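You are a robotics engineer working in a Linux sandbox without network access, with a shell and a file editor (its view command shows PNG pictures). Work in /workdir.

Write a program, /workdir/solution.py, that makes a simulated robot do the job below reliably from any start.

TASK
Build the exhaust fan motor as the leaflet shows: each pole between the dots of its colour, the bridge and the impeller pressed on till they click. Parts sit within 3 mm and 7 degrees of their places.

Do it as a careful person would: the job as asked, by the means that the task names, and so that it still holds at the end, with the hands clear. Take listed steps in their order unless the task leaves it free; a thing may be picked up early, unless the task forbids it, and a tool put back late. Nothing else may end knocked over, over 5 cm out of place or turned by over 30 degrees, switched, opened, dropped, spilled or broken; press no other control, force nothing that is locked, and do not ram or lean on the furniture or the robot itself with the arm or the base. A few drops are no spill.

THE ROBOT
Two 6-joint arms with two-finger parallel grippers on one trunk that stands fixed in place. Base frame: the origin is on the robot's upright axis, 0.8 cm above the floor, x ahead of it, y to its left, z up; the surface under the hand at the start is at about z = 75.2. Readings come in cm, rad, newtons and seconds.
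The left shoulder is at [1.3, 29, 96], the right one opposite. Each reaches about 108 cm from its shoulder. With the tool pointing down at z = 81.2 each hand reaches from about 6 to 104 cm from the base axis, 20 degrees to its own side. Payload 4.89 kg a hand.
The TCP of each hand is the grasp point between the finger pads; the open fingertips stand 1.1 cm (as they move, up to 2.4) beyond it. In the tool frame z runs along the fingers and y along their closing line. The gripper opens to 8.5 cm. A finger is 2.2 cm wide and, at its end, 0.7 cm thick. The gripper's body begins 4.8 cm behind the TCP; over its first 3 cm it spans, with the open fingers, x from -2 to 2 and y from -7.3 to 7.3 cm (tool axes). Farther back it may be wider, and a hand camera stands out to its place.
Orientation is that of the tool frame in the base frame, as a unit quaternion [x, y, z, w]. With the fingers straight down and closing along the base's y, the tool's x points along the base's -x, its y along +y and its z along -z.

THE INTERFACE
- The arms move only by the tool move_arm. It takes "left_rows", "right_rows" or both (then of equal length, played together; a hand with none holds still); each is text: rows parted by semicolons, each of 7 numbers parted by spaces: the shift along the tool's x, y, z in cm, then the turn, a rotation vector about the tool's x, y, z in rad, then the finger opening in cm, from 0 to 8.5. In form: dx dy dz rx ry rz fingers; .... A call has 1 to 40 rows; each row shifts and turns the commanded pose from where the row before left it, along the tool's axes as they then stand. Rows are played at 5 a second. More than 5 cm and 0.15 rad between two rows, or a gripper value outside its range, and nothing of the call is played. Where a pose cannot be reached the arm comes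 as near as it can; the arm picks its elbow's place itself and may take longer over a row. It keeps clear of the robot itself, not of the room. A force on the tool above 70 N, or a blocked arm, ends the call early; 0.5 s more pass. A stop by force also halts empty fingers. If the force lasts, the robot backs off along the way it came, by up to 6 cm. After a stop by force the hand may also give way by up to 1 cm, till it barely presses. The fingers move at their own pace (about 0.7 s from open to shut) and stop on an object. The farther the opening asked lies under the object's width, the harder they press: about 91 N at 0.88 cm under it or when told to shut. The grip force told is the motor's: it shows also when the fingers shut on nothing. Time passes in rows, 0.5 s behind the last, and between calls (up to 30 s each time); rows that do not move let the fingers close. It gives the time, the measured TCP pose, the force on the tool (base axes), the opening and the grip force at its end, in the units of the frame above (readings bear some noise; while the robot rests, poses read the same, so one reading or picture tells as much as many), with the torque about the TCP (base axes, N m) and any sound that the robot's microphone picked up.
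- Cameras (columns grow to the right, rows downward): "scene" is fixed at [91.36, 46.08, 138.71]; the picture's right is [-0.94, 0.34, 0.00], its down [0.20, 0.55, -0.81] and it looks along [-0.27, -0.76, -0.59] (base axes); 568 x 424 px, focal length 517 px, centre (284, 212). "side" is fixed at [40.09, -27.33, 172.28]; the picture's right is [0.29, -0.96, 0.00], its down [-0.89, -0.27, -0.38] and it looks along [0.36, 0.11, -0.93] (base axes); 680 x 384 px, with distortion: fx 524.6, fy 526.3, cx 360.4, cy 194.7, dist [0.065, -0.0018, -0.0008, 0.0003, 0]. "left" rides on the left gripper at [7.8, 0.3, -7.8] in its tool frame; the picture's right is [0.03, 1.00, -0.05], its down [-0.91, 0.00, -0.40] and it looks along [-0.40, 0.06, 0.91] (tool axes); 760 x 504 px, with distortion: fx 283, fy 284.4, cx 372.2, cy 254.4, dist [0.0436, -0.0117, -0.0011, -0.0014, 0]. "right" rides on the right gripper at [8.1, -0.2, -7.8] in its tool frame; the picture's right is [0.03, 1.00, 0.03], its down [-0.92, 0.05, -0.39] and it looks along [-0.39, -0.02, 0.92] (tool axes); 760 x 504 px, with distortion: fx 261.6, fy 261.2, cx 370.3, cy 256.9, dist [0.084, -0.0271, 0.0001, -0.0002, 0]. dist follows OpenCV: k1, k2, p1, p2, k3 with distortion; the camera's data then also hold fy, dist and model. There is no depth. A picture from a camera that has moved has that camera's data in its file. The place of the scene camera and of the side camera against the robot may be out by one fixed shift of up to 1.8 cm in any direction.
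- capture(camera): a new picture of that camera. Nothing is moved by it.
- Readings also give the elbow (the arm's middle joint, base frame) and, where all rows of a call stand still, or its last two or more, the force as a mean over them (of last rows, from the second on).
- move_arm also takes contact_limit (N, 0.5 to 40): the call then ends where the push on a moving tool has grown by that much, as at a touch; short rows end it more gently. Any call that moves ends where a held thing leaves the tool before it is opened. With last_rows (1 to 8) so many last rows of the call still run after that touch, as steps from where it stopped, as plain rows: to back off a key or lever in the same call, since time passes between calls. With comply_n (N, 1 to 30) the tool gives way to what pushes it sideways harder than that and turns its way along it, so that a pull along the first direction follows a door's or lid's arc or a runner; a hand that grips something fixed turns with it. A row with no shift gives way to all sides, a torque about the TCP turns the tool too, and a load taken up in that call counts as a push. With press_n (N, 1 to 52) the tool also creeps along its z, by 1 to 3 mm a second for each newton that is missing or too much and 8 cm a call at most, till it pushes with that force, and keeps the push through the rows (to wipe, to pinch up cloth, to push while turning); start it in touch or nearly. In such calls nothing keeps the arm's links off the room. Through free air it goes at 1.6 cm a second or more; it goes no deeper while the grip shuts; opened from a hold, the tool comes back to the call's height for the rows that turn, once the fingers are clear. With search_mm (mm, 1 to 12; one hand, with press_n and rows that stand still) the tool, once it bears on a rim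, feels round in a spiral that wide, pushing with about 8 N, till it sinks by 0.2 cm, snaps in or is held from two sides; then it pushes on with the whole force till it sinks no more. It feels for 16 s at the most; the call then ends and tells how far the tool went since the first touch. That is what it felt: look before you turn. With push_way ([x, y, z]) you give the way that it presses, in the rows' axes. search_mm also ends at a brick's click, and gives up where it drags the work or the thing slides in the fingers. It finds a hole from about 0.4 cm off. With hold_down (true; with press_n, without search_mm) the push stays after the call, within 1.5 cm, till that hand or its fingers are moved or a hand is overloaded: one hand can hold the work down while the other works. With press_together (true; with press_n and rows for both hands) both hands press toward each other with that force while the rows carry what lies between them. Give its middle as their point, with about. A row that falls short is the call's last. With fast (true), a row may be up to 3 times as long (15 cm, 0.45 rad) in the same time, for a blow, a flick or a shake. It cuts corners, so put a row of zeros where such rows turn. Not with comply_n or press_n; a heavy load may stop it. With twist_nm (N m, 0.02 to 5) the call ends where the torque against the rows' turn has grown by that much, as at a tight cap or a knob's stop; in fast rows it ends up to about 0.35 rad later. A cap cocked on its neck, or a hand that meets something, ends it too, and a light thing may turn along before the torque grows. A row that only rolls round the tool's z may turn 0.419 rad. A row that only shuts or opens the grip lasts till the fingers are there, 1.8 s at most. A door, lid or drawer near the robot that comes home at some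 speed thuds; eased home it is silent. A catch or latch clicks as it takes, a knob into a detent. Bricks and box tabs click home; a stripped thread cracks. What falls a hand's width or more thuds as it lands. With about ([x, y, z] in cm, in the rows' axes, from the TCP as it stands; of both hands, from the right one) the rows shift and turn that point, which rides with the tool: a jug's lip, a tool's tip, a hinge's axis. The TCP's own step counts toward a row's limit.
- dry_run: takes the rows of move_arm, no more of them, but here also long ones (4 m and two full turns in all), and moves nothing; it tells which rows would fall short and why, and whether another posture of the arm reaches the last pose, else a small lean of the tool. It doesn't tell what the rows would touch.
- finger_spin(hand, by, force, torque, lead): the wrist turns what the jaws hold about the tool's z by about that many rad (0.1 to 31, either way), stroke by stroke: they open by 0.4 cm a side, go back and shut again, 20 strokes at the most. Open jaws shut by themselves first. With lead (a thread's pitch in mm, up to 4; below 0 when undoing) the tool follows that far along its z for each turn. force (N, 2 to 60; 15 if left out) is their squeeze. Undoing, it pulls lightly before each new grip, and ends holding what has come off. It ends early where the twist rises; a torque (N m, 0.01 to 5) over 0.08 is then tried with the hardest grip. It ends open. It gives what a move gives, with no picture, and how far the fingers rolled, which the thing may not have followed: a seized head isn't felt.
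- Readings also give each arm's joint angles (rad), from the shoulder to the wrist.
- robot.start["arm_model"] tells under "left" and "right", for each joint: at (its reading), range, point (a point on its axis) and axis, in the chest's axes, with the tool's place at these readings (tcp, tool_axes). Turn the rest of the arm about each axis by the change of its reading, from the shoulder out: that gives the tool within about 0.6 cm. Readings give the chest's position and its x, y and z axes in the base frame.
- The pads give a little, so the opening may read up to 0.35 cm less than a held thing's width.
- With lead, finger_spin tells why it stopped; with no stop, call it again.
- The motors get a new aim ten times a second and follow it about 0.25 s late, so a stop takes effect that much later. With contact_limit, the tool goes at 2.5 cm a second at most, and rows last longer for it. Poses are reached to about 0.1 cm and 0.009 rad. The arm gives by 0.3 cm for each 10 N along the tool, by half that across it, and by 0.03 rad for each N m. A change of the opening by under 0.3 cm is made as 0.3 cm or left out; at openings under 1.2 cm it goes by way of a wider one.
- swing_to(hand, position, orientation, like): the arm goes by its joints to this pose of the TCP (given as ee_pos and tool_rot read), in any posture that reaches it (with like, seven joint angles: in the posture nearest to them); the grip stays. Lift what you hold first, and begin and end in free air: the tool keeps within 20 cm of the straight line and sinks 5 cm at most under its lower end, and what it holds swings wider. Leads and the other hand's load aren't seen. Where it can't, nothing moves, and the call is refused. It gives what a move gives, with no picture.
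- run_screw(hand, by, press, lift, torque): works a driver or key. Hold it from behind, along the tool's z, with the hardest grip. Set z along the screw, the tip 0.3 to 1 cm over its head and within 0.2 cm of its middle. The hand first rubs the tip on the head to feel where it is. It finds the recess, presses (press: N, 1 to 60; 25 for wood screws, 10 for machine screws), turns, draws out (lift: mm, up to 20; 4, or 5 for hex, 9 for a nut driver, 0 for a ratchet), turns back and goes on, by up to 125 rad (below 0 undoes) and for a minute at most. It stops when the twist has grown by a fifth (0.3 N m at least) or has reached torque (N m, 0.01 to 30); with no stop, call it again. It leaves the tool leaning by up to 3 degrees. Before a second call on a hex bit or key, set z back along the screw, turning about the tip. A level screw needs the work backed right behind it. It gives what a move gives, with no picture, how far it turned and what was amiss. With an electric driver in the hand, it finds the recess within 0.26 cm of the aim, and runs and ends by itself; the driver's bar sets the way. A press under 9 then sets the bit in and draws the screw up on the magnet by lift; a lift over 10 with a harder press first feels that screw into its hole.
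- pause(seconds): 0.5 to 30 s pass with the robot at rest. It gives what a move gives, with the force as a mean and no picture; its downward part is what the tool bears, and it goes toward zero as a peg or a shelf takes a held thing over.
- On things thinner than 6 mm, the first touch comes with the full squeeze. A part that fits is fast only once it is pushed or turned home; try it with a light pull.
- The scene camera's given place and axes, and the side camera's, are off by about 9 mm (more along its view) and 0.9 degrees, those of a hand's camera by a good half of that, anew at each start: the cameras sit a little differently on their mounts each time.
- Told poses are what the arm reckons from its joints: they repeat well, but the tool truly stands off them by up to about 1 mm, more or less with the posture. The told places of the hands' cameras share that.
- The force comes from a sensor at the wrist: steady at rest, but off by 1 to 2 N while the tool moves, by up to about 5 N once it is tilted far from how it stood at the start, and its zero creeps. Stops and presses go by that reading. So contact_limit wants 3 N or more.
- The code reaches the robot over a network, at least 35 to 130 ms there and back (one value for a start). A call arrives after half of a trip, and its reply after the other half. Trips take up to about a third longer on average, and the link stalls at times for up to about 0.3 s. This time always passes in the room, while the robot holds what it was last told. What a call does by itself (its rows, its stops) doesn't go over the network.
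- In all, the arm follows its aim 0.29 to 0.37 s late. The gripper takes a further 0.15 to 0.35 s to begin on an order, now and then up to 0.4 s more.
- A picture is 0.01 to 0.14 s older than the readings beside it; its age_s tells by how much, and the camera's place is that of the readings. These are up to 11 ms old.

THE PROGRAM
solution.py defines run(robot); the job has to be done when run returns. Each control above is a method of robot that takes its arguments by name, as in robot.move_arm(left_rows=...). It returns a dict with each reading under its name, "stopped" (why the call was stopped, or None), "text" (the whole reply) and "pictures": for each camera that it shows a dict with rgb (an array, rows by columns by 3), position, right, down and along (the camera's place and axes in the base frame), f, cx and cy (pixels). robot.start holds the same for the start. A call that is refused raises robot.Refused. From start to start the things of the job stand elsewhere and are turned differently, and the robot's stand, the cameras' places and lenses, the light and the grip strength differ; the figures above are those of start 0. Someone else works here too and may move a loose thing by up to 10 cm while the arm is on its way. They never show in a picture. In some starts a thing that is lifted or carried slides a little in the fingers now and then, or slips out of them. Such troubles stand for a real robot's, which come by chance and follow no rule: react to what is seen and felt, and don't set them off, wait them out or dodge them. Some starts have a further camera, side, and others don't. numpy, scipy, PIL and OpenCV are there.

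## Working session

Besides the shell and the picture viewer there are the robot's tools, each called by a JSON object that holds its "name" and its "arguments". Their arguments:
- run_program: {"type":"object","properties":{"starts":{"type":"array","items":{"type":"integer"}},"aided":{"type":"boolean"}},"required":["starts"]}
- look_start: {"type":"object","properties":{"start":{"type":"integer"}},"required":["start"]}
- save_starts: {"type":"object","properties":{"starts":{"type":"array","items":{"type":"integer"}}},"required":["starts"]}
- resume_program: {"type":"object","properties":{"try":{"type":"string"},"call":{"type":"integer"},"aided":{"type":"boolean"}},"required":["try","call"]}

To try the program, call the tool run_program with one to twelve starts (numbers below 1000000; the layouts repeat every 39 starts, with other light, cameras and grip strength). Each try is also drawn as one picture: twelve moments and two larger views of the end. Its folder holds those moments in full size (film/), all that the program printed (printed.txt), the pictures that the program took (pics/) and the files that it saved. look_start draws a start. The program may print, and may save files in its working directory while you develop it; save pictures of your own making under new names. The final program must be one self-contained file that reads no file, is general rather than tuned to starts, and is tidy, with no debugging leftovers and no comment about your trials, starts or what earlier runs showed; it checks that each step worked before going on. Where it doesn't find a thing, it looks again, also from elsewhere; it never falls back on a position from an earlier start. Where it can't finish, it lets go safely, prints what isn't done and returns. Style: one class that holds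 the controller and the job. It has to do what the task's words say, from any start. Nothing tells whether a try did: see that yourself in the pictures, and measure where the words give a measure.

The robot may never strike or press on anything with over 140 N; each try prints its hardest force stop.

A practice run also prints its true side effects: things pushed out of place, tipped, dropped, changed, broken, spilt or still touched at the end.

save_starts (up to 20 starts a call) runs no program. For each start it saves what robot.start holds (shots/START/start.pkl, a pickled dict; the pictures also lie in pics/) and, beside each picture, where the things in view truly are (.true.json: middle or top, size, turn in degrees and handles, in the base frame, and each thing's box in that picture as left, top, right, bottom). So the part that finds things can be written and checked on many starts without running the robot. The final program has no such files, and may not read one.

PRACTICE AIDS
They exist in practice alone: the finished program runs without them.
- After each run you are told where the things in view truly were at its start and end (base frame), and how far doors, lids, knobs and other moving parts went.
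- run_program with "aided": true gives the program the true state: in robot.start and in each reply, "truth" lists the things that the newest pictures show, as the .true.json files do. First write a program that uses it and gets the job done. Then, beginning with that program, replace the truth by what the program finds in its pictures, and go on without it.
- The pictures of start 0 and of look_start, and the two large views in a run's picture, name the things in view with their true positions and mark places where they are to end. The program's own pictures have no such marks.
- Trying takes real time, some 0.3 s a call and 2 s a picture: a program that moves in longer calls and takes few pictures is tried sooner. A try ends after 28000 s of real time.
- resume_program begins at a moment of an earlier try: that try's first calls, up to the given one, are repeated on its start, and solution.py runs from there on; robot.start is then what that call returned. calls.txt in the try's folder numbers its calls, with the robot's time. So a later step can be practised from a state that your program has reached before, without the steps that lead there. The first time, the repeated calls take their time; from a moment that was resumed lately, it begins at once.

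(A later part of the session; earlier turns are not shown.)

```bash
cd /workdir && cat src/a_geom.py src/b_parts.py
```

```text
"""Builds the exhaust fan motor with the right arm and its hand camera.

Lengths are in cm, angles in rad and poses are 4 x 4 matrices. The parts are
drawn at their nominal size; the kit's true scale is measured on the frame.
"""
from types import SimpleNamespace as Record

import cv2
import numpy as np
from scipy import ndimage
from scipy.optimize import least_squares
from scipy.spatial import ConvexHull
from scipy.spatial.transform import Rotation

PI = np.pi
X, Y, Z = np.eye(3)


# ------------------------------------------------------------------ poses

def shift(*xyz):
    pose = np.eye(4)
    pose[:3, 3] = np.ravel(xyz)
    return pose


def turn(rotvec):
    pose = np.eye(4)
    pose[:3, :3] = cv2.Rodrigues(np.array(rotvec, float))[0]
    return pose


def nudge(six):
    return shift(six[:3]) @ turn(six[3:6])


def inverse(pose):
    back = np.eye(4)
    back[:3, :3] = pose[:3, :3].T
    back[:3, 3] = -pose[:3, :3].T @ pose[:3, 3]
    return back


def rotvec(pose):
    return Rotation.from_matrix(pose[:3, :3]).as_rotvec()


def moved(pose, points):
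    return np.asarray(points) @ pose[:3, :3].T + pose[:3, 3]


def norm(vectors):
    return np.linalg.norm(vectors, axis=-1)


def unit(vectors):
    return vectors / np.maximum(norm(vectors), 1e-9)[..., None]


def axes(y, z, origin=(0, 0, 0)):
    """The pose with this z axis and a y axis as near to y as may be."""
    z = unit(np.array(z, float))
    x = unit(np.cross(y, z))
    pose = shift(origin)
    pose[:3, :3] = np.c_[x, np.cross(z, x), z]
    return pose


def stack(rotations, places):
    """Many poses at once, from their rotation matrices and their origins."""
    poses = np.tile(np.eye(4), (len(places), 1, 1))
    poses[:, :3, :3], poses[:, :3, 3] = rotations, places
    return poses


def grid(*ranges):
    return np.stack(np.meshgrid(*ranges, indexing='ij'), -1).reshape(-1, len(ranges))


DOWN = axes(Y, -Z)


# ----------------------------------------------------------------- shapes

def rectangle(x0, x1, y0, y1):
    return np.array([[x0, y0], [x1, y0], [x1, y1], [x0, y1]], float)


def circle(radius, x=0., y=0., count=24):
    angle = np.arange(count) * 2 * PI / count
    return np.c_[x + radius * np.cos(angle), y + radius * np.sin(angle)]


def level(outline, z):
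    return np.c_[outline, np.full(len(outline), z)]


def line(corners, closed=False, pitch=.2):
    """Edge points along a chain of corners, each with its tangent."""
    corners = np.array(corners, float)
    ends = np.roll(corners, -1, 0) if closed else corners[1:]
    rows = []
    for a, b in zip(corners, ends):
        count = max(1, round(norm(b - a) / pitch))
        rows += [np.r_[a + (b - a) * (i + .5) / count, unit(b - a)] for i in range(count)]
    return [('edges', np.array(rows))]


def ring(radius, z, x=0., y=0., pitch=.2):
    count = max(12, round(2 * PI * radius / pitch))
    return line(level(circle(radius / np.cos(PI / count), x, y, count), z), True, 9.)


def solid(corners, colour=None, pitch=.45):
    """A convex body: its corners, and points with normals all over its skin."""
    hull = ConvexHull(corners)
    triangles = corners[hull.simplices]
    area = norm(np.cross(triangles[:, 1] - triangles[:, 0], triangles[:, 2] - triangles[:, 0])) / 2
    count = int(area.sum() / pitch ** 2) + 1
    face = np.searchsorted(np.cumsum(area), (np.arange(count) + .5) / count * area.sum())
    a, b = (np.arange(count)[:, None] * [.7549, .5698] % 1).T
    share = np.c_[1 - a ** .5, a ** .5 * (1 - b), a ** .5 * b]
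    skin = np.c_[np.einsum('nk,nkd->nd', share, triangles[face]), hull.equations[face, :3]]
    return [('solid', corners), ('skin', skin)] + ([(colour, skin)] if colour else [])


def prism(outline, z0, z1, colour=None, pitch=.45):
    return solid(np.r_[level(outline, z0), level(outline, z1)], colour, pitch)


def wire(outline, z0, z1, pitch=.2):
    pieces = line(level(outline, z0), True, pitch) + line(level(outline, z1), True, pitch)
    for x, y in outline:
        pieces += line([[x, y, z0], [x, y, z1]], False, pitch)
    return pieces


def block(outline, z0, z1, colour=None, pitch=.2):
    return prism(outline, z0, z1, colour) + wire(outline, z0, z1, pitch)


def rod(radius, z0, z1, x=0., y=0., colour=None):
    """An upright cylinder; its two flanks are edges that depend on the view."""
    heights = np.arange(z0 + .1, z1, .2)
    flanks = np.array([[x, y, z, radius] for z in heights])
    return prism(circle(radius, x, y, 16), z0, z1, colour) + [('flanks', flanks)]


def put(pose, pieces):
    return [(kind, np.c_[moved(pose, rows[:, :3]), rows[:, 3:] @ pose[:3, :3].T if rows.shape[1] == 6 else rows[:, 3:]])
            for kind, rows in pieces]


def shape(pieces, scale=1.):
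    def gather(wanted, width):
        rows = np.vstack([np.zeros((0, width))] + [rows for kind, rows in pieces if kind == wanted])
        rows[:, :3 if width == 6 else 4] *= scale
        return rows

    solids = []
    for corners in (rows * scale for kind, rows in pieces if kind == 'solid'):
        middle = (corners.min(0) + corners.max(0)) / 2
        planes = np.unique(ConvexHull(corners).equations.round(5) + 0., axis=0)
        solids.append(Record(planes=planes, corners=corners, middle=middle, radius=norm(corners - middle).max()))
    colours = {kind for kind, _ in pieces} - {'edges', 'flanks', 'solid', 'skin'}
    return Record(edges=gather('edges', 6), flanks=gather('flanks', 4), solids=solids, corners=gather('solid', 3),
                  skin=gather('skin', 6)[:, :3], paint={colour: gather(colour, 6) for colour in sorted(colours)})


def hidden(body, points, eye, slack=.02):
    """Which points the body hides from the eye; all in the body's own axes."""
    result = np.zeros(len(points), bool)
    rays = unit(points - eye)
    for piece in body.solids:
        reach = piece.middle - eye
        near = np.flatnonzero(reach @ reach - (rays @ reach) ** 2 < (piece.radius - 2 * min(slack, 0)) ** 2)
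        if len(near):
            normals = piece.planes[:, :3]
            rate = (eye - points[near]) @ normals.T + 1e-12
            cut = -(points[near] @ normals.T + piece.planes[:, 3] + slack) / rate
            enter = np.where(rate < 0, cut, 0).max(1)
            leave = np.where(rate > 0, cut, 1).min(1)
            result[near[enter < leave]] = True
    return result


def gaps(body, points, far=3.):
    """How far each point is from the body (below 0: inside it), up to far."""
    result = np.full(len(points), far)
    for piece in body.solids:
        near = np.flatnonzero(norm(points - piece.middle) < piece.radius + far)
        if len(near):
            result[near] = np.minimum(result[near], (points[near] @ piece.planes[:, :3].T + piece.planes[:, 3]).max(1))
    return result


def gap(body, points, far=3.):
    return gaps(body, points, far).min(initial=far)


def outline(body, eye):
    """The body's edge points, with tangents, that an eye in its own axes sees."""
    middle, radius = body.flanks[:, :3], body.flanks[:, 3:]
    toward = (eye - middle) * [1, 1, 0]
    lean = np.minimum(radius / np.maximum(norm(toward), 1e-6)[:, None], 1.)
    toward = unit(toward)
    across = np.cross(Z, toward) * np.sqrt(1 - lean ** 2)
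    upright = np.tile(Z, (len(middle), 1))
    edges = np.vstack([body.edges] + [np.c_[middle + radius * (toward * lean + side * across), upright] for side in (1, -1)])
    return edges[~hidden(body, edges[:, :3], eye)]


# ------------------------------------------------- the kit and the station
# The station's axes: origin under the frame's middle on the board's top, x toward the leaflet, y to the left.

RIM, FLOOR, POST_TOP, POST_OFFSET, BOARD_THICKNESS, RAIL = 4., 1.2, 6.6, 7.8, .9, .8
SLOTS = [turn(Z * (PI / 4 + k * PI / 2)) for k in range(4)]
POCKETS = [turn(Z * k * PI / 2) for k in range(4)]
DOTS = np.vstack([moved(slot, [[5.7, -2.2, RIM], [5.7, 2.2, RIM]]) for slot in SLOTS])
BOARD = rectangle(-9.2, 15.8, -25, 25)
WALL = -28.5


def frame_pieces():
    side = line(level([[4.8, -4.8], [4.8, -.55], [5.95, -.97], [5.95, .97], [4.8, .55], [4.8, 4.8]], RIM), pitch=.25)
    side += line(level([[6.6, -5.6], [6.6, 5.6], [5.6, 6.6]], RIM), pitch=.4) + prism(rectangle(5.95, 6.6, -2, 2), FLOOR, RIM)
    half = np.array([[4.8, .55], [6.6, 1.2], [6.6, 5.6], [6.1, 6.1], [4.8, 4.8]])
    for sign in (1, -1):
        side += ring(.505, RIM + .01, 5.7, sign * 2.2) + prism(half * [1, sign], FLOOR, RIM, pitch=.6)
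    collar = rectangle(3.25, 6.15, -.55, .55)
    pocket = line(level(rectangle(3.55, 5.85, -.24, .24), 2.4), True, .4) + line(level(collar, 2.4), True, .4)
    pocket += prism(collar, FLOOR, 2.4)
    pieces = ring(1.16, 1.85) + ring(9., 1., pitch=.6) + prism(circle(8.9), 0, FLOOR - .15, pitch=.7) + prism(circle(1.15), 1, 1.85)
    for slot, place in zip(SLOTS, POCKETS):
        pieces += put(slot, side) + put(place, pocket)
    for y in (-POST_OFFSET, POST_OFFSET):
        pieces += rod(.6, RIM, POST_TOP, 0, y) + ring(.6, POST_TOP, 0, y) + rod(.3, POST_TOP, 7.5, 0, y)
    return pieces


def pole_pieces(colour):
    pieces = block(np.array([[.89, -.43], [2.2, -.9], [2.2, .9], [.89, .43]]), .5, 2.8, 'steel')
    across = np.linspace(-1.38, 1.38, 8)
    shoe = np.r_[[[-.89, -1.38]], np.c_[np.sqrt(2.35 ** 2 - across ** 2) - 3.7, across], [[-.89, 1.38]]]
    pieces += line(level(shoe, .5)) + line(level(shoe, 2.8))
    coil = np.r_[grid([-.6, .6], [-1.33, 1.33], [.5, 3.55]), grid([-.6, .6], [-1., 1.], [.15, 3.88])]
    pieces += solid(coil, 'copper')
    for sign in (1, -1):
        pieces += block(rectangle(sign * .71, sign * .89, -1.49, 1.49), 0, 4, colour)
        pieces += line([[-1.8, sign * 1.38, .5], [-1.8, sign * 1.38, 2.8]])
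        pieces += prism(np.array([[-.89, 0], [-1.25, 0], [-1.77, 1.38], [-.89, 1.38]]) * [1, sign], .5, 2.8, 'steel')
        for x in (-.12, .12):
            pieces += line([[x, sign * 1.42, .7], [x, sign * 1.42, 3.3]], pitch=.3)
            pieces += line([[x, -.9, 2 + sign * 1.96], [x, .9, 2 + sign * 1.96]], pitch=.3)
    return pieces


def separator_pieces():
    return block(rectangle(-1.1, 1.1, -.19, .19), 0, 5, 'cream', .15)


def rotor_pieces():
    pieces = rod(.5, 0, 1.3) + rod(2.19, 1.35, 3.35, colour='steel') + rod(.495, 3.35, 7.85) + rod(.345, 7.85, 9.7)
    return pieces + ring(.5, 0) + ring(2.19, 1.35) + ring(2.17, 3.35) + ring(.5, 3.4) + ring(.5, 7.85) + ring(.3, 9.72)


def bridge_pieces():
    pieces = wire(rectangle(-1.29, 1.29, -8.8, 8.8), 0, .58, .25) + rod(1.24, .58, 1.55, colour='brass')
    for y in (-8.8, -4.4, 0, 4.4):
        pieces += prism(rectangle(-1.29, 1.29, max(y - .1, -8.8), y + 4.4), 0, .58, 'slate')
    pieces += ring(1.24, .58) + ring(1.24, 1.55) + ring(.55, 1.57) + ring(.55, 0)
    for y, z in grid([-POST_OFFSET, POST_OFFSET], [0, .58]):
        pieces += ring(.35, z, 0, y, .12)
    return pieces


def impeller_pieces():
    edge = np.array([[1.7, .66, .73], [2.6, 1.28, .69], [3.6, 1.96, .63], [4.5, 2.21, .55],
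                     [5.15, 2.04, .45], [5.76, 1.68, .35], [5.98, .8, .17]])
    upper, lower = edge + .9 * Z, edge * [1, -1, -1] + .9 * Z
    blade = line(np.r_[upper, lower[::-1]], pitch=.3)
    for span in (slice(0, 2), slice(1, 4), slice(3, 7)):
        sheet = np.r_[upper[span], lower[span]]
        blade += solid(np.r_[sheet + .02 * Z, sheet - .02 * Z], 'green', .55)
    pieces = rod(1.7, 0, 2.76, colour='green') + ring(1.7, 0) + ring(1.71, 1.86) + ring(1.7, 2.76)
    for k in range(5):
        pieces += put(turn(Z * k * 2 * PI / 5), blade)
    return pieces


def grip(axis, width, spots, face, cost=0., squeeze=.55):
    """A way to hold a part: the closing line, spots for the pads' ends and the face that the pads should cover."""
    return Record(axis=np.array(axis, float), width=width, spots=np.array(spots, float), face=face, cost=cost, squeeze=squeeze)


def make_kinds(scale):
    """The kinds of part.

    ups: the axes that may point up at rest; folds: how often it repeats round its z (0: round); seats: its poses in the
    frame; entry: how far above a seat it first meets the work; twins: turns after which it looks much the same;
    ways_up: turns after which it is the same; clicks: the height and the opening at which the fingertips press it home.
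    """
    def span(low, high):
        return np.linspace(low, high, round((high - low) / .1) + 1)

    def flip(axis, height):
        return shift(height * scale * Z) @ turn(PI * axis) @ shift(-height * scale * Z)

    def kind(name, pieces, balance, ups, folds, seats, entry, grips, twins=(), ways_up=(), round_seat=False, clicks=None):
        for way in grips:
            way.width, way.spots, way.face = way.width * scale, way.spots * scale, way.face * scale
        body, balance = shape(pieces, scale), np.array(balance) * scale
        return Record(name=name, body=body, balance=balance, ups=ups, folds=folds, grips=grips, twins=twins, clicks=clicks,
                      seats=[way @ shift(np.array(place) * scale) for way, place in seats], entry=entry * scale,
                      ways_up=[np.eye(4), *ways_up], round_seat=round_seat, radius=norm(body.corners - balance).max(),
                      paint=next(each for each in PAINTS if each in body.paint), aspects=aspects(body, balance))

    middle, spokes = np.eye(4), level(circle(1.)[:12], 0)
    kinds = [kind(f'{colour} pole', pole_pieces(colour), [.1, 0, 1.9], [Z, Y, -Y, X, -X, -Z], 1,
                  [(slot, [3.7, 0, FLOOR]) for slot in SLOTS], 2.3,
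                  [grip(X, 1.8, [[0, 0, 3.]], grid([0], span(-1.5, 1.5), span(2.9, 4))),
                   grip(Y, 3., [[0, 0, 2.9], [0, 0, 2.], [0, 0, 1.1]], grid(span(-.9, .9), [0], span(0, 4)), .2),
                   grip(X, 3.55, [[.42, 0, 1.6]], grid([0], span(-.9, .9), span(.5, 2.8)), 3.)],
                  twins=[flip(axis, 2) for axis in (X, Y, Z)]) for colour in ('red', 'blue')]
    kinds.append(kind('separator', separator_pieces(), [0, 0, 2.5], [Z, Y, X], 2,
                      [(pocket, [4.7, 0, FLOOR]) for pocket in POCKETS], 1.2,
                      [grip(Y, .4, [[0, 0, 3.9], [0, 0, 1.1]], grid(span(-1.1, 1.1), [0], span(0, 5))),
                       grip(X, 2.2, [[0, 0, z] for z in (3.9, 4.5, 1.1, .5)], grid([0], span(-.2, .2), span(0, 5)), 1.5, .45)],
                      ways_up=[flip(X, 2.5)]))
    kinds.append(kind('rotor', rotor_pieces(), [0, 0, 2.7], [Z, X], 0, [(middle, [0, 0, .6])], 2.1,
                      [grip(axis, 1., [[0, 0, 5.4]], grid([0], [0], span(3.5, 7.8)), 0, .9) for axis in spokes], round_seat=True))
    kinds.append(kind('bridge', bridge_pieces(), [0, 0, .4], [Z, X], 2, [(middle, [0, 0, POST_TOP])], 3.8,
                      [grip(X, 2.6, [[0, 0, -.1]], grid([0], span(-2, 2), span(0, .6)), 0, .9),
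                       grip(Y, 2.5, [[0, 0, .75]], grid([0], [0], span(.6, 1.6)), 3., .9)], clicks=(.58, 4.5)))
    kinds.append(kind('impeller', impeller_pieces(), [0, 0, 1.2], [Z, -Z], 5, [(middle, [0, 0, 8.5])], 1.9,
                      [grip(axis, 3.4, [[0, 0, 1.9]], grid([0], [0], span(0, 2.8)), 0, .7) for axis in spokes],
                      round_seat=True, clicks=(2.76, 0.)))
    return {each.name: each for each in kinds}


def holder_pieces():
    """The wooden holders on the board."""
    pieces = prism(circle(2., -4.8, -15.5), 0, 1.3)
    for y in (11.4, 15., 18.6, 22.2):
        pieces += block(rectangle(10.6, 13.8, y - .67, y + .67), 0, 1., pitch=.3)
    for y in (-7., 3.):
        pieces += block(rectangle(12.1, 15.3, y - .4, y + .4), 0, .78, pitch=.3)
    return pieces


def room_shape(scale):
    """Board, bench, wall, leaflet and the space taken by the neighbouring machine."""
    leaflet = np.r_[grid([17.7, 60], [-26, 18], [-1]), grid([36.5, 60], [-26, 18], [30])]
    boxes = [(BOARD * scale, -20, 0), (rectangle(-45, 60, -40, 90), -20, -BOARD_THICKNESS * scale),
             (rectangle(-90, 60, -60, WALL), -20, 120), (rectangle(-8, 60, 28.5, 90), -20, 4),
             (rectangle(-2, 60, 34.5, 90), -20, 16), (rectangle(14, 60, 32, 90), -20, 26)]
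    return shape([('solid', leaflet)] + [('solid', np.r_[level(plan, z0), level(plan, z1)]) for plan, z0, z1 in boxes])


def fingertip(opening):
    """How far the fingertips stand beyond the TCP."""
    return float(np.interp(opening, [0, 1.5, 3, 5, 7, 8.5], [2.35, 2.35, 2.28, 2.05, 1.6, 1.08]))


def hand_shape(opening):
    tip, half = fingertip(opening), opening / 2
    pieces = [np.r_[level(circle(4.2, count=12), -30), level(circle(4.2, count=12), -7.5)], grid([-2, 2], [-4, 4], [-8, -4.8]),
              grid([6.8, 11.2], [-2, 2], [-11.5, -8.6]), grid([-6.5, -3], [-2.5, 2.5], [-13.5, -8])]
    for sign in (1, -1):
        link = np.r_[grid([-2, 2], [half + .2, half + 3.2], [tip - 4.2, tip - 6]), grid([-2, 2], [1, half / 2 + 5.3], [-8])]
        back = np.r_[grid([-.8, .8], [half + .3, half + 1.2], [tip - .3]), grid([-.8, .8], [half + 1.5], [tip - .65]),
                     grid([-.8, .8], [half + .3, half + 1.65], [tip - 4.5])]
        finger = [grid([-1.1, 1.1], [half, half + .75], [tip - 3.8, tip]), back, link]
        pieces += [corners * [1, sign, 1] for corners in finger]
    return shape([('solid', corners.astype(float)) for corners in pieces])
```

```bash
cd /workdir && cat src/c_vision.py src/c2_search.py src/y_dev.py src/z_dev.py lg.sh dev/lib.py dev/vs.py
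```

```text
# ----------------------------------------------------------------- vision

def make_view(picture):
    told = shift(picture['position'])
    left, _, right = np.linalg.svd(np.c_[picture['right'], picture['down'], picture['along']])
    told[:3, :3] = left @ right
    return Record(image=np.asarray(picture['rgb'], np.float32), told=told, pose=told, screens=[], maps={},
                  focal=np.array([picture['f'], picture.get('fy', picture['f'])]),
                  centre=np.array([picture['cx'], picture['cy']]), lens=np.array(picture.get('dist', np.zeros(5)), float))


def project(view, points, pose=None):
    """Pixels of points; those out of the lens's range land far outside the picture."""
    pose = view.pose if pose is None else pose
    local = (points - pose[:3, 3]) @ pose[:3, :3]
    depth = np.maximum(local[..., 2], 1e-3)
    x, y = local[..., 0] / depth, local[..., 1] / depth
    k1, k2, p1, p2, k3 = view.lens
    r = x * x + y * y
    gain = np.where(r < 2.4, 1 + r * (k1 + r * (k2 + r * k3)), 9.)
    bent = np.stack([x * gain + 2 * p1 * x * y + p2 * (r + 2 * x * x), y * gain + p1 * (r + 2 * y * y) + 2 * p2 * x * y], -1)
    return np.clip(bent * view.focal + view.centre, -9999, 9999)


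def cast(view, pixels, z):
    """Where the rays through these pixels meet the level z."""
    flat = (np.reshape(pixels, (-1, 1, 2)) - view.centre) / view.focal
    flat = cv2.undistortPoints(flat, np.eye(3), view.lens).reshape(-1, 2)
    rays = level(flat, 1.) @ view.pose[:3, :3].T
    return view.pose[:3, 3] + rays * ((z - view.pose[2, 3]) / np.minimum(rays[:, 2:], -1e-3))


def inside(view, pixels, border=4):
    height, width = view.image.shape[:2]
    return ((pixels > border) & (pixels < [width - border - 1, height - border - 1])).all(-1)


def sample(image, pixels):
    flat = pixels.reshape(-1, 2).astype(np.float32)
    padded = np.pad(flat, ((0, 1024 - len(flat) % 1024), (0, 0))).reshape(-1, 1024, 2)
    values = cv2.remap(image, padded, None, cv2.INTER_LINEAR)
    return values.reshape(-1, *image.shape[2:])[:len(flat)].reshape(*pixels.shape[:-1], *image.shape[2:])


def in_sight(view, points, others=()):
    """Which points lie in the picture, behind neither the hand nor one of the other bodies."""
    seen = inside(view, project(view, points))
    for body, pose in list(others) + [(body, view.told @ pose) for body, pose in view.screens]:
        back = inverse(pose)
        seen[seen] = ~hidden(body, moved(back, points[seen]), moved(back, view.pose[:3, 3]), -.05)
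    return seen


def seen_edges(view, body, pose, others=()):
    """Visible edge points in the body's axes, with their pixels and their normals in the picture."""
    edges = outline(body, moved(inverse(pose), view.pose[:3, 3]))
    points = moved(pose, edges[:, :3])
    end_on = np.abs((unit(points - view.pose[:3, 3]) * (edges[:, 3:] @ pose[:3, :3].T)).sum(1)) > .97
    edges = edges[in_sight(view, points, others) & ~end_on]
    pixels = project(view, moved(pose, edges[:, :3]))
    along = unit(project(view, moved(pose, edges[:, :3] + .01 * edges[:, 3:])) - pixels)
    return edges[:, :3], pixels, along[:, ::-1] * [1, -1]


def shown_share(view, body, pose, others):
    """How much of the body's near side the picture shows."""
    return in_sight(view, moved(pose, outline(body, moved(inverse(pose), view.pose[:3, 3]))[:, :3]), others).mean()


def match_edges(view, body, pose, reach, others=()):
    """Pairs each visible edge point with the likeliest step of colour within reach (pixels) of it."""
    points, pixels, normals = seen_edges(view, body, pose, others)
    steps = np.arange(-reach - 1.5, reach + 1.6, .5)
    spots = pixels[:, None] + steps[:, None] * normals[:, None]
    along = (normals[:, ::-1] * [1, -1])[:, None]
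    profile = np.mean([sample(view.image, spots + side * along) for side in (-1.5, -.5, .5, 1.5)], 0)
    slope = norm(profile[:, 3:] + profile[:, 2:-1] - profile[:, 1:-2] - profile[:, :-3]) / 2
    slope /= np.sqrt(profile.mean((1, 2)) / 100 + .2)[:, None]
    before, here, after = slope[:, :-2], slope[:, 1:-1], slope[:, 2:]
    offset = steps[2:-3] + .25 + .25 * (after - before) / np.maximum(2 * here - before - after, 1e-6)
    peak = (here >= before) & (here > after) & (here > 3.5)
    merit = np.where(peak, np.sqrt(here) * np.exp(-np.minimum(np.abs(offset) / reach, 3) ** 2), 0)
    rows, best = np.arange(len(points)), merit.argmax(1)
    found = merit[rows, best] > 0
    offset, strength = offset[rows, best][found], here[rows, best][found]
    return Record(points=points[found], normals=normals[found], pixels=pixels[found] + offset[:, None] * normals[found],
                  weight=np.minimum(strength / 14, 1.), offset=offset, total=len(points))


def misfit(view, match, pose, camera=None):
    return ((project(view, moved(pose, match.points), camera) - match.pixels) * match.normals).sum(1)


def solve(errors, start, weight, spread, soft):
    """Robust least squares of errors(x), with x held near 0 to within spread."""
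    x = start.copy()
    first = errors(x)
    slopes = np.array([errors(x + step) - first for step in 1e-4 * np.eye(len(x))]).T / 1e-4
    for _ in range(4):
        left = first + slopes @ (x - start)
        weighted = slopes.T * weight / (1 + (left / soft) ** 2) ** 2
        x -= np.linalg.solve(weighted @ slopes + np.diag(spread ** -2.), weighted @ left + x / spread ** 2)
    return x


def fit(views, body, pose, spread, others, basis=None):
    """Refines a pose on the body's edges. spread says how far it may be out along and about the basis's axes.

    Gives the pose and the share of the visible edge points that then lie on an edge of the pictures.
    """
    pivot = np.eye(4) if basis is None else basis.copy()
    if basis is None:
        pivot[:3, 3] = moved(pose, body.corners.mean(0))
    rest = inverse(pivot) @ pose
    x, share = np.zeros(6), 0.
    for reach in (4, 3, 2, 1.5):
        matches = [match_edges(view, body, pivot @ nudge(x) @ rest, reach, others) for view in views]
        weight = np.concatenate([match.weight for match in matches])
        if len(weight) < 12:
            return pose, 0.

        def errors(six):
            return np.concatenate([misfit(view, match, pivot @ nudge(six) @ rest) for view, match in zip(views, matches)])

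        x = solve(errors, x, weight * 25 * len(views) / len(weight), np.array(spread, float), .7 * reach)
        share = (np.sqrt(weight) * (np.abs(errors(x)) < .7)).sum() / sum(match.total for match in matches)
    return pivot @ nudge(x) @ rest, share


def dot_blobs(view):
    """The middles of the compact red and blue patches of a picture, each with 0 for red or 1 for blue."""
    red, green, blue = np.log(cv2.GaussianBlur(view.image, (0, 0), .8) + 12).transpose(2, 0, 1)
    found = []
    for colour, mask in enumerate(((red - green > .42) & (green - blue < .45 * (red - green)),
                                   (blue - green > .25) & (blue - red > .4))):
        _, _, boxes, middles = cv2.connectedComponentsWithStats(mask.astype(np.uint8))
        found += [[*middle, colour] for (_, _, width, height, area), middle in zip(boxes[1:], middles[1:])
                  if 8 < area < 900 and area > .55 * width * height and max(width, height) < 2.2 * min(width, height)]
    return np.reshape(found, (-1, 3))


def find_dots(view, z):
    """The frame's ring of dots, taken to lie at the level z: its pose, its seeming scale and the dots' pixels."""
    blobs = dot_blobs(view)
    if len(blobs) < 5:
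        return None
    places = cast(view, blobs[:, :2], z) @ [1, 1j, 0]
    model = DOTS @ [1, 1j, 0]
    best = None
    for first, second, other in grid(range(len(blobs)), range(len(blobs)), [3, 4, 5]):
        factor = (places[second] - places[first]) / (model[other] - model[0])
        if not .8 < abs(factor) < 1.2:
            continue
        middle = places[first] - factor * model[0]
        factor /= 1j ** round(np.angle(factor) / (PI / 2))
        distances = np.abs((middle + factor * model)[:, None] - places)
        near = np.flatnonzero(distances.min(1) < .45)
        merit = (1 - distances.min(1)[near]).sum()
        if len(near) >= 6 and (best is None or merit > best.merit):
            mates = blobs[distances.argmin(1)[near]]
            best = Record(merit=merit, scale=abs(factor), which=near, pixels=mates[:, :2], colours=mates[:, 2],
                          pose=shift(middle.real, middle.imag, z - RIM * abs(factor)) @ turn(Z * np.angle(factor)))
    return best


# ------------------------------------------------------ searching for a part

# A paint's ranges of log(red / green) and log(green / blue), taken against the board's wood, and how soft their ends are.
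PAINTS = {'red': (.3, 9, -9, .35, .25), 'blue': (-9, .2, -9, -.5, .15), 'copper': (.12, 9, .12, 9, .15),
          'green': (-9, -.5, -.28, .6, .2), 'brass': (-.15, .3, .25, 9, .15), 'slate': (-.58, -.24, -.68, -.2, .1),
          'cream': (-.26, -.045, -.2, .12, .04), 'steel': (-.34, -.02, -.56, -.1, .06)}
SEEN_FROM = Rotation.from_euler('yz', np.c_[np.arccos(np.linspace(-.995, .995, 200)), 2.39996 * np.arange(200)]).apply(Z)
EDGE_COUNT, PAINT_COUNT = 56, 24


def tint(view):
    logs = np.log(cv2.GaussianBlur(view.image, (0, 0), .8) + 6)
    return logs[..., :2] - logs[..., 1:]


def prepare(view, wood, others):
    """Maps of a picture: its paints, its edges' directions (sharp and blurred) and the depth of what is known in it."""
    if not view.maps:
        a, b = (tint(view) - np.float32(wood)).transpose(2, 0, 1)
        view.maps['paint'] = np.array([np.clip(np.minimum(np.minimum(a - a0, a1 - a), np.minimum(b - b0, b1 - b)) / soft + .5, 0, 1)
                                       for a0, a1, b0, b1, soft in PAINTS.values()], np.float16)
        layers = np.dstack([np.log(cv2.GaussianBlur(view.image.mean(2), (0, 0), .8) + 15), 1.5 * a, .7 * b])
        slope = cv2.Sobel(layers, -1, 1, 0, scale=1 / 8) + 1j * cv2.Sobel(layers, -1, 0, 1, scale=1 / 8)
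        doubled = (slope ** 2).sum(2) / ((np.abs(slope) ** 2).sum(2) + .04 ** 2)
        for blur in (1., 3.):
            both = cv2.GaussianBlur(np.dstack([doubled.real, doubled.imag]), (0, 0), blur)
            view.maps[blur] = (both / np.sqrt(norm(both) + .1)[..., None]).astype(np.float16)
    depth = np.full(view.image.shape[:2], 999, np.float32)
    placed = list(others) + [(body, view.told @ pose) for body, pose in view.screens]
    solids = [moved(pose, piece.corners) for body, pose in placed for piece in body.solids]
    for corners in sorted(solids, key=lambda corners: -(corners @ view.pose[:3, 2]).max()):
        pixels = project(view, corners)
        if inside(view, pixels).any():
            far = ((corners - view.pose[:3, 3]) @ view.pose[:3, 2]).max()
            cv2.fillConvexPoly(depth, cv2.convexHull(pixels.astype(np.int32)), float(far))
    depth[[0, -1]] = depth[:, [0, -1]] = 0
    view.maps['depth'] = depth


def aspects(body, middle):
    """For each side that the body may be seen from, some of its edge points, their tangents and some painted points."""
    def some(rows, count):
        return rows[((np.arange(count) + .5) * len(rows) / count).astype(int)]

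    points, tangents, paints = [], [], []
    for eye in middle + 22 * SEEN_FROM:
        edges = outline(body, eye)
        edges = some(edges[np.abs(edges[:, 3:] @ unit(eye - middle)) < .93], EDGE_COUNT)
        patches = []
        for colour, skin in body.paint.items():
            shown = skin[((unit(eye - skin[:, :3]) * skin[:, 3:]).sum(1) > .2) & ~hidden(body, skin[:, :3], eye), :3]
            if len(shown):
                patches.append(level(some(shown, PAINT_COUNT), list(PAINTS).index(colour)))
        patches = some(np.vstack(patches), PAINT_COUNT)
        points.append(np.r_[edges[:, :3], patches[:, :3]] - middle)
        tangents.append(edges[:, 3:])
        paints.append(patches[:, 3])
    return Record(points=np.float32(points), tangents=np.float32(tangents), paints=np.intp(paints))


def rate(views, kind, poses, blur):
    """How well the pictures show the part's edges and its paints at each of many poses of its balance point."""
    sums, counts = np.zeros((2, 2, len(poses)))
    for view in views:
        height, width = view.image.shape[:2]
        shown = np.flatnonzero(inside(view, project(view, poses[:, :3, 3])))
        for batch in np.array_split(shown, len(shown) // 600 + 1):
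            local = np.float32(inverse(view.pose) @ poses[batch])
            back, middle = local[:, :3, :3].transpose(0, 2, 1), local[:, None, :3, 3]
            side = ((middle @ local[:, :3, :3])[:, 0] @ SEEN_FROM.T).argmin(1)
            x, y, z = (kind.aspects.points[side] @ back + middle).transpose(2, 0, 1)
            x, y = x / np.maximum(z, 1), y / np.maximum(z, 1)
            r = np.minimum(x * x + y * y, 3)
            gain = 1 + r * (float(view.lens[0]) + r * float(view.lens[1]))
            column = np.clip(x * gain * float(view.focal[0]) + float(view.centre[0] + .5), 0, width - 1).astype(int)
            row = np.clip(y * gain * float(view.focal[1]) + float(view.centre[1] + .5), 0, height - 1).astype(int)
            pixel = row * width + column
            weight = (z < view.maps['depth'].take(pixel)) * np.minimum(22 / norm(middle), 1) ** 2
            tx, ty, tz = (kind.aspects.tangents[side] @ back).transpose(2, 0, 1)
            tx, ty = tx - x[:, :EDGE_COUNT] * tz, ty - y[:, :EDGE_COUNT] * tz
            doubled = view.maps[blur].reshape(-1, 2).take(pixel[:, :EDGE_COUNT], 0)
            edges = (doubled[..., 0] * (ty * ty - tx * tx) - doubled[..., 1] * (2 * tx * ty)) / (tx * tx + ty * ty + 1e-6)
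            paints = view.maps['paint'].take(kind.aspects.paints[side] * (height * width) + pixel[:, EDGE_COUNT:])
            for k, (values, weights) in enumerate(((edges, weight[:, :EDGE_COUNT]), (paints, weight[:, EDGE_COUNT:]))):
                sums[k, batch] += (values * weights).mean(1)
                counts[k, batch] += weights.mean(1)
    return sums / (counts + .5)


def leaders(poses, merits, count, apart):
    """The numbers of the best poses that differ from each other."""
    order = np.argsort(-merits)[:40 * count]
    marks = (poses[order, :3] * [1.2, 1.2, 1.2, 1]).reshape(-1, 12)
    chosen = []
    while len(order) and len(chosen) < count:
        chosen.append(order[0])
        other = norm(marks - marks[0]) > apart
        order, marks = order[other], marks[other]
    return chosen


def climb(views, kind, poses, loose, count=60):
    """Betters the likeliest of many poses of the balance point; only loose ones may tilt and rise."""
    def merit(tried, blur):
        return np.dot([1, .45], rate(views, kind, tried, blur))

    random = np.random.default_rng(0)
    poses = poses[leaders(poses, merit(poses, 3.), count, 1.1)]
    freedom = np.array([1, 1, loose, loose, loose, 1.]) * np.repeat([1, 1.3 / kind.radius], 3)
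    for size, blur in [(.3, 3.)] * (1 + 3 * loose) + [(.16, 3.), (.12, 1.), (.07, 1.)] * (1 + loose):
        steps = random.normal(size=(len(poses), 24, 6)) * size * freedom
        steps[:, 0] = 0
        steps, tried = steps.reshape(-1, 6), np.repeat(poses, 24, 0)
        tried = stack(Rotation.from_rotvec(steps[:, 3:]).as_matrix() @ tried[:, :3, :3], tried[:, :3, 3] + steps[:, :3])
        merits = merit(tried, blur).reshape(-1, 24)
        poses = tried[24 * np.arange(len(poses)) + merits.argmax(1)]
    return poses[leaders(poses, merits.max(1), count, 1.1)]

import pickle, time, sys
np.set_printoptions(precision=3, suppress=True, linewidth=200)
def six(T): return ' '.join(f'{x:.2f}' for x in T[:3,3])+' / '+' '.join(f'{x:.1f}' for x in np.degrees(rotvec(T)))
def log(*a): print(*a,file=open('log.txt','a'))
_fit=fit; FITS=[]
def fit(views,body,pose,spread,others,basis=None):
    P,sh=_fit(views,body,pose,spread,others,basis); who=sys._getframe(1).f_code.co_name
    if who!='judge':
        nm=next((k for k,v in ME.kinds.items() if v.body is body),'frame'); FITS.append((who,nm,[v.n for v in views],pose,P,sh))
        log(f'   fit {who} {nm} {[v.n for v in views]} d {six(inverse(pose)@P)} share {sh:.2f}')
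    return P,sh
class Dev(MotorBuilder):
    n=1
    def play(s,poses,**o):
        s.n+=(len(poses)+39)//40
        try: return super().play(poses,**o)
        finally:
            st=s.state; o.pop('push_way',0)
            extra=[l for l in st['text'].split('\n') if not l.startswith(('left','right_','right joints','chest','clock','truth'))]
            off=norm((s.tool()-s.aim)[:3,3])
            if o or extra or off>.2: log(f'  #{s.n} t{st["clock"]}',o,'at',st['right_ee_pos'],f'off {off:.2f} F',st['right_ft_force'],'g',st['right_grip_width'],st['right_grip_force'],str(extra).replace('the force on the tool changed by as much as was asked; the commanded pose now lies on the row\'s line, as far along as the tool got','CONTACT')[:300])
    def snap(s):
        v=super().snap(); s.n+=1; v.n=s.n
        d={k:x for k,x in vars(v).items() if k not in('image','maps')}; d['image']=v.image.astype(np.uint8)
        d['parts']=[{**vars(p),'kind':p.kind.name,'load':p is s.load} for p in s.parts]; d['truth']=TRUTH[-1]; d['state']={k:x for k,x in s.state.items() if k.startswith('right')}
        d['me']={k:getattr(s,k,None) for k in('mount','frame','scale','slot_colours','wood','opening','aim','last_seen','brackets')}
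        pickle.dump(d,open(f'v{s.n:04d}.pkl','wb')); return v
    def find(s,k,v):
        t=time.time(); r=super().find(k,v); log(f'   find {k.name} in {len(v)}: {six(inverse(s.station)@r.pose)} merit {r.merit:.2f} {time.time()-t:.0f}s'); return r
    def take(s,p,g):
        e=g.goal.pose@inverse(p.pose)@g.tool
        log(f"== take {p.kind.name} #{s.n} from {six(inverse(s.station)@p.pose)} seat {g.goal.seat} c{g.cost:.1f} w{g.way.width:.2f} o{g.opening:.1f} tip{moved(inverse(p.pose)@g.tool,2.3*Z).round(1)} t{np.degrees(np.arccos(-g.tool[2,2])):.0f}/{np.degrees(np.arccos(-e[2,2])):.0f} r{s.posture(g.tool)[1]:.1f}/{s.posture(e)[1]:.1f}")
        super().take(p,g); log('  held',s.state['right_grip_width'],s.state['right_grip_force'])
    def height_over(s,pose):
        if getattr(s,'hn',0)!=s.n: s.hn=s.n; log('   err',six(inverse(pose)@s.tool()@s.load.hold))
        return super().height_over(pose)
    def check_seated(s,p):
        try: super().check_seated(p)
        finally:
            g=min((s.frame@x for x in p.kind.seats),key=lambda g:norm((g-p.pose)[:2,3])); log('  seated',p.seat,six(inverse(g)@p.pose))
    def recover(s):
        log('!! SETBACK',s.n,sys.exc_info()[1]); print('  at call',s.n); super().recover()
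TRUTH=[None]
class Spy:
    def __init__(s,r): s.r=r
    def __getattr__(s,k): return getattr(s.r,k)
    def capture(s,**k):
        r=s.r.capture(**k); TRUTH.append(r.get('truth')); return r
def run(robot):
    global ME
    ME=Dev(Spy(robot))
    try: ME.build()
    finally: pickle.dump(FITS,open('fits.pkl','wb'))
#!/bin/bash
# lg.sh run start from to : log lines between call numbers
python3 - "$@" <<'EOP'
import sys,re,glob
r,s,a,b=map(int,sys.argv[1:5]); n=0; best=None
for l in open(f'/workdir/runs/{r:03d}_start{s}/log.txt'):
    m=re.search(r'#(\d+)|SETBACK (\d+)|(\d+)\] d ',l)
    if m: n=int(next(g for g in m.groups() if g))
    if not a<=n<=b: continue
    l=l.rstrip().replace("{'contact_limit': 5.0} ",'feel ').replace('(right hand)','').replace('; the commanded pose is now the measured one','').replace('-0.0 ','0 ').replace('-0.00','0').replace('0.00','0')
    if 'fit measure_hold' in l:
        if best is None or float(l[-4:])>float(best[-4:])+.06: best=l
        continue
    if best: print(best); best=None
    if 'fit take_stock' in l and float(l[-4:])>.6: continue
    print(l)
EOP
import pickle,glob,json,time,sys,os
exec(''.join(open(f'/workdir/src/{n}.py').read() for n in('a_geom','b_parts','c_vision','c2_search','d_job')))
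np.set_printoptions(precision=3, suppress=True, linewidth=200)
def six(T): return np.r_[T[:3,3],rotvec(T)].round(3)
def lv(run,n):
    d=pickle.load(open(glob.glob(f'/workdir/runs/{run:03d}_*/v{n:04d}.pkl')[0],'rb')); v=Record(**d); v.image=v.image.astype(np.float32); v.maps={}; return v
def nums(run): return sorted(int(f[-8:-4]) for f in glob.glob(f'/workdir/runs/{run:03d}_*/v*.pkl'))
def bgr(v): return v.image[...,::-1].astype(np.uint8)
def draw(v,items,zoom=4,pad=15,others=(),size=None):
    px=np.vstack([seen_edges(v,b,p,others)[1] for b,p in items])
    if not len(px): return np.zeros((10,10,3),np.uint8)
    lo=np.maximum(px.min(0)-pad,0).astype(int); hi=(px.max(0)+pad).astype(int)
    im=v.image[lo[1]:hi[1],lo[0]:hi[0],::-1].astype(np.uint8)
    if size: zoom=size/max(im.shape[:2])
    im=cv2.resize(im,None,fx=zoom,fy=zoom,interpolation=cv2.INTER_CUBIC)
    for q in (px-lo+.5)*zoom-.5: cv2.circle(im,(int(round(q[0])),int(round(q[1]))),1 if zoom>2.5 else 0,(0,255,0),-1)
    return im
def sheet(ims,cols,fn='/workdir/pics/m.png'):
    h=max(i.shape[0] for i in ims); w=max(i.shape[1] for i in ims)
    ims=[np.pad(i,((0,h-i.shape[0]),(0,w-i.shape[1]),(0,0))) for i in ims]
    while len(ims)%cols: ims.append(ims[0]*0)
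    cv2.imwrite(fn,np.vstack([np.hstack(ims[i:i+cols]) for i in range(0,len(ims),cols)]))
def label(im,t):
    im=np.ascontiguousarray(im); cv2.putText(im,str(t),(4,16),0,.55,(0,0,0),3); cv2.putText(im,str(t),(4,16),0,.55,(0,255,255),1); return im
def lv(run,n,start='*'):
    d=pickle.load(open(glob.glob(f'/workdir/runs/{run:03d}_start{start}/v{n:04d}.pkl')[0],'rb')); v=Record(**d); v.image=v.image.astype(np.float32); v.maps={}; return v
def nums(run,start='*'): return sorted(int(f[-8:-4]) for f in glob.glob(f'/workdir/runs/{run:03d}_start{start}/v*.pkl'))
NAMES={'red wound pole':'red pole','blue wound pole':'blue pole','fibre separator':'separator','cage rotor':'rotor','bearing bridge':'bridge','green impeller':'impeller'}
def world(run,start,upto=21):
    st=pickle.load(open(f'/workdir/shots/{start%39}/start.pkl','rb'))
    s=MotorBuilder(Record(start=st)); V=[lv(run,n,start) for n in nums(run,start) if n<=upto]
    s.brackets=[inverse(v.tool)@v.told for v in V]
    s.station=s.frame=find_dots(V[1],80.7).pose; s.calibrate(V); s.calibrate(V)
    return s,V
def trueparts(s,truth):
    out=[]
    for t in truth:
        if t['name'] in NAMES:
            k=s.kinds[NAMES[t['name']]]; T=shift(*t['centre'][:2],s.station[2,3])@turn(Z*np.radians(t['yaw']))
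            if 'pole' in k.name: T=T@shift(-.43,0,0)
            if k.name=='rotor': T[2,3]=t['centre'][2]-4.87*s.scale
            if k.name=='bridge': T=T@shift(0,0,.8*s.scale)@turn(Z*PI/2)
            if k.name=='impeller': T=T@shift(-.2,0,0)
            out.append(Record(kind=k,pose=T,seat=None,t=t))
    return out
_lv=lv
def lv(run,n,start='*'):
    v=_lv(run,n,start)
    if not hasattr(v.screens[0][0].solids[0],'corners'):
        g=2*(abs(v.screens[0][0].solids[0].middle[1])-.375); v.screens=[(Record(solids=hand_shape(g).solids[4:]),v.screens[0][1])]
    return v
from lib import *
run,start,z=int(sys.argv[1]),sys.argv[2],float(sys.argv[3]); ns=[int(a) for a in sys.argv[4:]] or nums(run,start)
sheet([label(cv2.resize(bgr(lv(run,n,start))[::-1,::-1],None,fx=z,fy=z,interpolation=cv2.INTER_AREA),n) for n in ns],min(len(ns),int(2.01/z)))
```

```bash
cd /workdir && ./lg.sh 8 2 20 160 | cut -c1-230
```

```text
== take blue pole #25 from 4.30 21.47 0.01 / 0.3 -0.8 -106.2 seat 2 c1.1 w1.80 o3.0 tip[0.  0.  3.3] t0/1 r0.4/0.6
   fit take blue pole [27] d 0 -0.02 0 / 0.0 0.0 0.1 share 0.77
  #28 t86.8 feel at [85.62, -9.5, 82.29] off 0.03 F [0.1, -0.2, 0.5] g 3.04 0.2 []
  held 1.81 42.7
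   fit measure_hold blue pole [32] d -0.03 0 0 / -0.2 1.0 0.2 share 0.75
   fit line_up frame [32] d 0 0 0 / 0 0 0.0 share 0.94
  #34 t100.1 feel at [81.6, -34.24, 83.49] off 0 F [-0.1, 0.1, 1.3] g 1.81 43.1 ["stopped in row 21 : CONTACT"]
   err 0.06 0.01 -0.01 / 0.3 0 -0.3
   fit check_seated blue pole [37] d 0 0.02 0 / 0.2 0.2 0.0 share 0.83
  seated 2 0.06 0.03 -0.01 / 0.5 0.2 -0.2
== take blue pole #41 from -7.54 14.33 -0.01 / -0.1 -0.3 40.1 seat 0 c1.2 w1.80 o3.0 tip[-0.  -0.   3.3] t0/0 r0.9/0.7
   fit take blue pole [43] d 0 -0.01 0 / 0 0.0 -0.1 share 0.75
  #44 t118.6 feel at [74.64, -18.08, 82.37] off 0.16 F [0.3, -0.1, -0.2] g 3.0 0.0 []
  held 1.81 42.6
   fit measure_hold blue pole [48] d -0.04 -0.21 -0.04 / -1.8 0.0 1.3 share 0.57
!! SETBACK 48 the blue pole slid too far in the fingers
  #50 t130.8 {} at [64.92, -29.93, 85.93] off 0.20 F [0.4, -0.4, -0.7] g 1.81 42.4 []
  #51 t135.6 feel at [65.03, -29.91, 81.55] off 0 F [0.1, -0.2, 1.0] g 1.81 43.1 ["stopped in row 21 : CONTACT"]
  #56 t148.3 {} at [77.42, -13.99, 84.19] off 0.22 F [-0.3, -0.1, -0.2] g 6.99 0.0 []
== take red pole #57 from -5.64 19.25 -0.01 / -0.1 -0.4 -37.3 seat 3 c1.2 w1.80 o3.0 tip[0.  0.  3.3] t0/0 r-0.8/-1.0
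   fit take red pole [59] d 0.02 0.04 0 / 0.0 0.0 0.1 share 0.76
  #60 t155.0 feel at [75.89, -12.73, 82.31] off 0.23 F [-0.1, 0.2, 0.5] g 3.0 0.0 []
  #61 t156.9 {} at [75.89, -12.73, 82.32] off 0.23 F [-0.4, -0.2, 3.2] g 1.81 42.9 []
  held 1.81 43.1
   fit measure_hold red pole [64] d -0.06 0.09 0.07 / 1.8 0.6 -0.7 share 0.50
   fit line_up frame [64] d -0.01 -0.01 -0.01 / 0 0.0 0 share 0.96
  #66 t167.8 feel at [86.66, -33.45, 83.55] off 0 F [3.0, -0.3, 1.2] g 1.81 42.8 ["stopped in row 20 : CONTACT"]
   err 0 0.03 0.09 / 0.4 -0.2 0.2
   fit check_seated red pole [69] d -0.03 -0.02 -0.01 / 0.2 -1.0 -0.3 share 0.71
  seated 3 -0.03 0.01 0.07 / 0.6 -1.2 -0.1
== take red pole #73 from 1.20 11.98 -0.01 / -0.5 -0.3 34.5 seat 1 c1.3 w1.80 o3.0 tip[0.  0.4 3.3] t0/0 r1.0/-0.9
   fit take red pole [75] d 0 -0.02 0 / 0 0.0 0.1 share 0.81
  #76 t183.9 feel at [83.32, -18.94, 82.27] off 0.13 F [0.0, 0.1, 0.4] g 3.04 0.0 []
  held 1.81 42.6
   fit measure_hold red pole [80] d 0.02 -0.11 0.12 / -1.5 -1.1 0.9 share 0.71
   fit line_up frame [80] d 0.01 0.02 -0.01 / 0 0.0 0.0 share 0.92
  #82 t199.1 feel at [80.71, -29.29, 83.54] off 0 F [0.3, -0.4, 0.6] g 1.81 42.9 ["stopped in row 21 : CONTACT"]
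   err 0.06 -0.03 0.15 / 0.6 -0.4 0.0
   fit check_seated red pole [85] d -0.04 0.11 -0.02 / -0.7 -0.2 0.1 share 0.81
  seated 1 0.03 0.07 0.12 / -0.1 -0.6 0.2
   fit take_stock blue pole [87, 89] d -0.22 -0.07 -0.01 / -1.0 2.6 -0.8 share 0.35
   find blue pole in 2: -18.96 3.57 -0.90 / -0.7 -0.3 83.3 merit 0.77 1s
!! SETBACK 89 the blue pole is no longer where it was
== take blue pole #95 from -18.97 3.55 -0.93 / -0.9 -0.3 83.6 seat 0 c1.0 w1.80 o3.0 tip[ 0.  -0.   3.3] t0/1 r-0.0/0.7
   fit take blue pole [97] d 0 -0.03 0 / 0.0 0 -0.4 share 0.76
  #98 t226.2 feel at [64.66, -30.03, 81.32] off 0.06 F [0.2, 0.2, 0.7] g 3.08 0.1 []
  held 1.81 42.8
   fit measure_hold blue pole [102] d -0.07 -0.03 0.04 / -1.2 0 0 share 0.76
   fit line_up frame [102] d -0.01 0.01 0 / 0 0 0 share 0.94
  #104 t239.8 feel at [86.23, -28.47, 83.47] off 0 F [0.3, 0.6, 0.1] g 1.81 42.7 ["stopped in row 21 : CONTACT"]
   err 0.01 0.04 0.06 / -0.3 -0.3 -0.1
   fit check_seated blue pole [107] d -0.07 0.01 -0.02 / -0.2 0.3 0.3 share 0.88
  seated 0 -0.06 0.06 0.04 / -0.5 0 0.2
== take separator #111 from 11.37 8.96 0.02 / -0.3 -0.2 -2.9 seat 1 c1.3 w0.40 o1.6 tip[-0. -0.  4.] t8/8 r0.0/1.5
   fit take separator [113] d 0.06 0.02 0 / 0.1 0.0 0.5 share 0.98
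  #114 t261.0 feel at [93.82, -21.09, 82.86] off 0.11 F [-0.4, 0.4, 0.5] g 1.56 0.1 []
  held 0.4 69.3
   fit measure_hold separator [118] d -0.20 -0.02 -0.01 / 0.0 1.7 0.6 share 1.00
   fit line_up frame [118] d -0.04 -0.01 0.01 / 0 0 0 share 0.91
  #120 t274.5 feel at [83.33, -26.26, 84.07] off 0 F [-0.5, 3.4, 1.0] g 0.4 70.0 ["stopped in row 14 : CONTACT"]
   err -0.09 -0.03 0.01 / -0.4 0.5 0.2
   fit check_seated separator [123] d 0 -0.02 0.01 / 0.4 0.2 -0.6 share 1.00
  seated 1 0.09 0.08 0.03 / -1.0 0.1 179.6
== take separator #127 from 9.37 14.43 -0.02 / -0.4 0.3 170.0 seat 3 c1.3 w0.40 o1.0 tip[-0.  0.  4.] t0/0 r0.2/1.4
   fit take separator [129] d -0.02 -0.04 0 / -0.1 0 0.5 share 0.90
  #130 t295.5 feel at [91.51, -16.02, 82.77] off 0.22 F [-0.7, 0.2, 0.4] g 1.01 0.1 []
  held 0.4 69.6
   fit measure_hold separator [136] d 0.01 0 0.06 / 0.0 -0.5 -0.5 share 0.92
!! SETBACK 136 the separator slid too far in the fingers
  #139 t326.1 feel at [67.18, -29.71, 81.21] off 0 F [1.0, -0.2, -1.2] g 0.4 70.0 ["stopped in row 25 : CONTACT"]
   fit take_stock separator [143, 145] d 0.02 0.16 0.07 / 2.4 -0.8 -0.1 share 0.25
   find separator in 2: -20.83 4.01 0.19 / 123.4 -7.6 123.5 merit 0.84 1s
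!! SETBACK 145 the separator is no longer where it was
== take separator #151 from 11.77 19.66 0.01 / -0.3 -0.1 7.2 seat 3 c2.7 w0.40 o1.0 tip[0.8 0.  4.1] t8/8 r-0.0/1.4
   fit take separator [153] d -0.02 0.02 0 / 0.1 0 0.5 share 0.96
  #154 t366.4 feel at [93.77, -10.26, 83.01] off 0.05 F [-0.7, 0.3, 0.6] g 1.04 0.0 []
  held 0.4 70.0
   fit measure_hold separator [158] d 0.04 0.03 0.04 / 0.1 0.1 0.8 share 0.97
   fit line_up frame [158] d -0.03 0 0 / 0 0.0 0.0 share 0.93
  #160 t380.3 feel at [84.48, -36.43, 84.19] off 0 F [0.0, 0.6, 1.1] g 0.4 70.2 ["stopped in row 14 : CONTACT"]
   err -0.08 -0.02 0.03 / -0.3 0.4 -0.1
```

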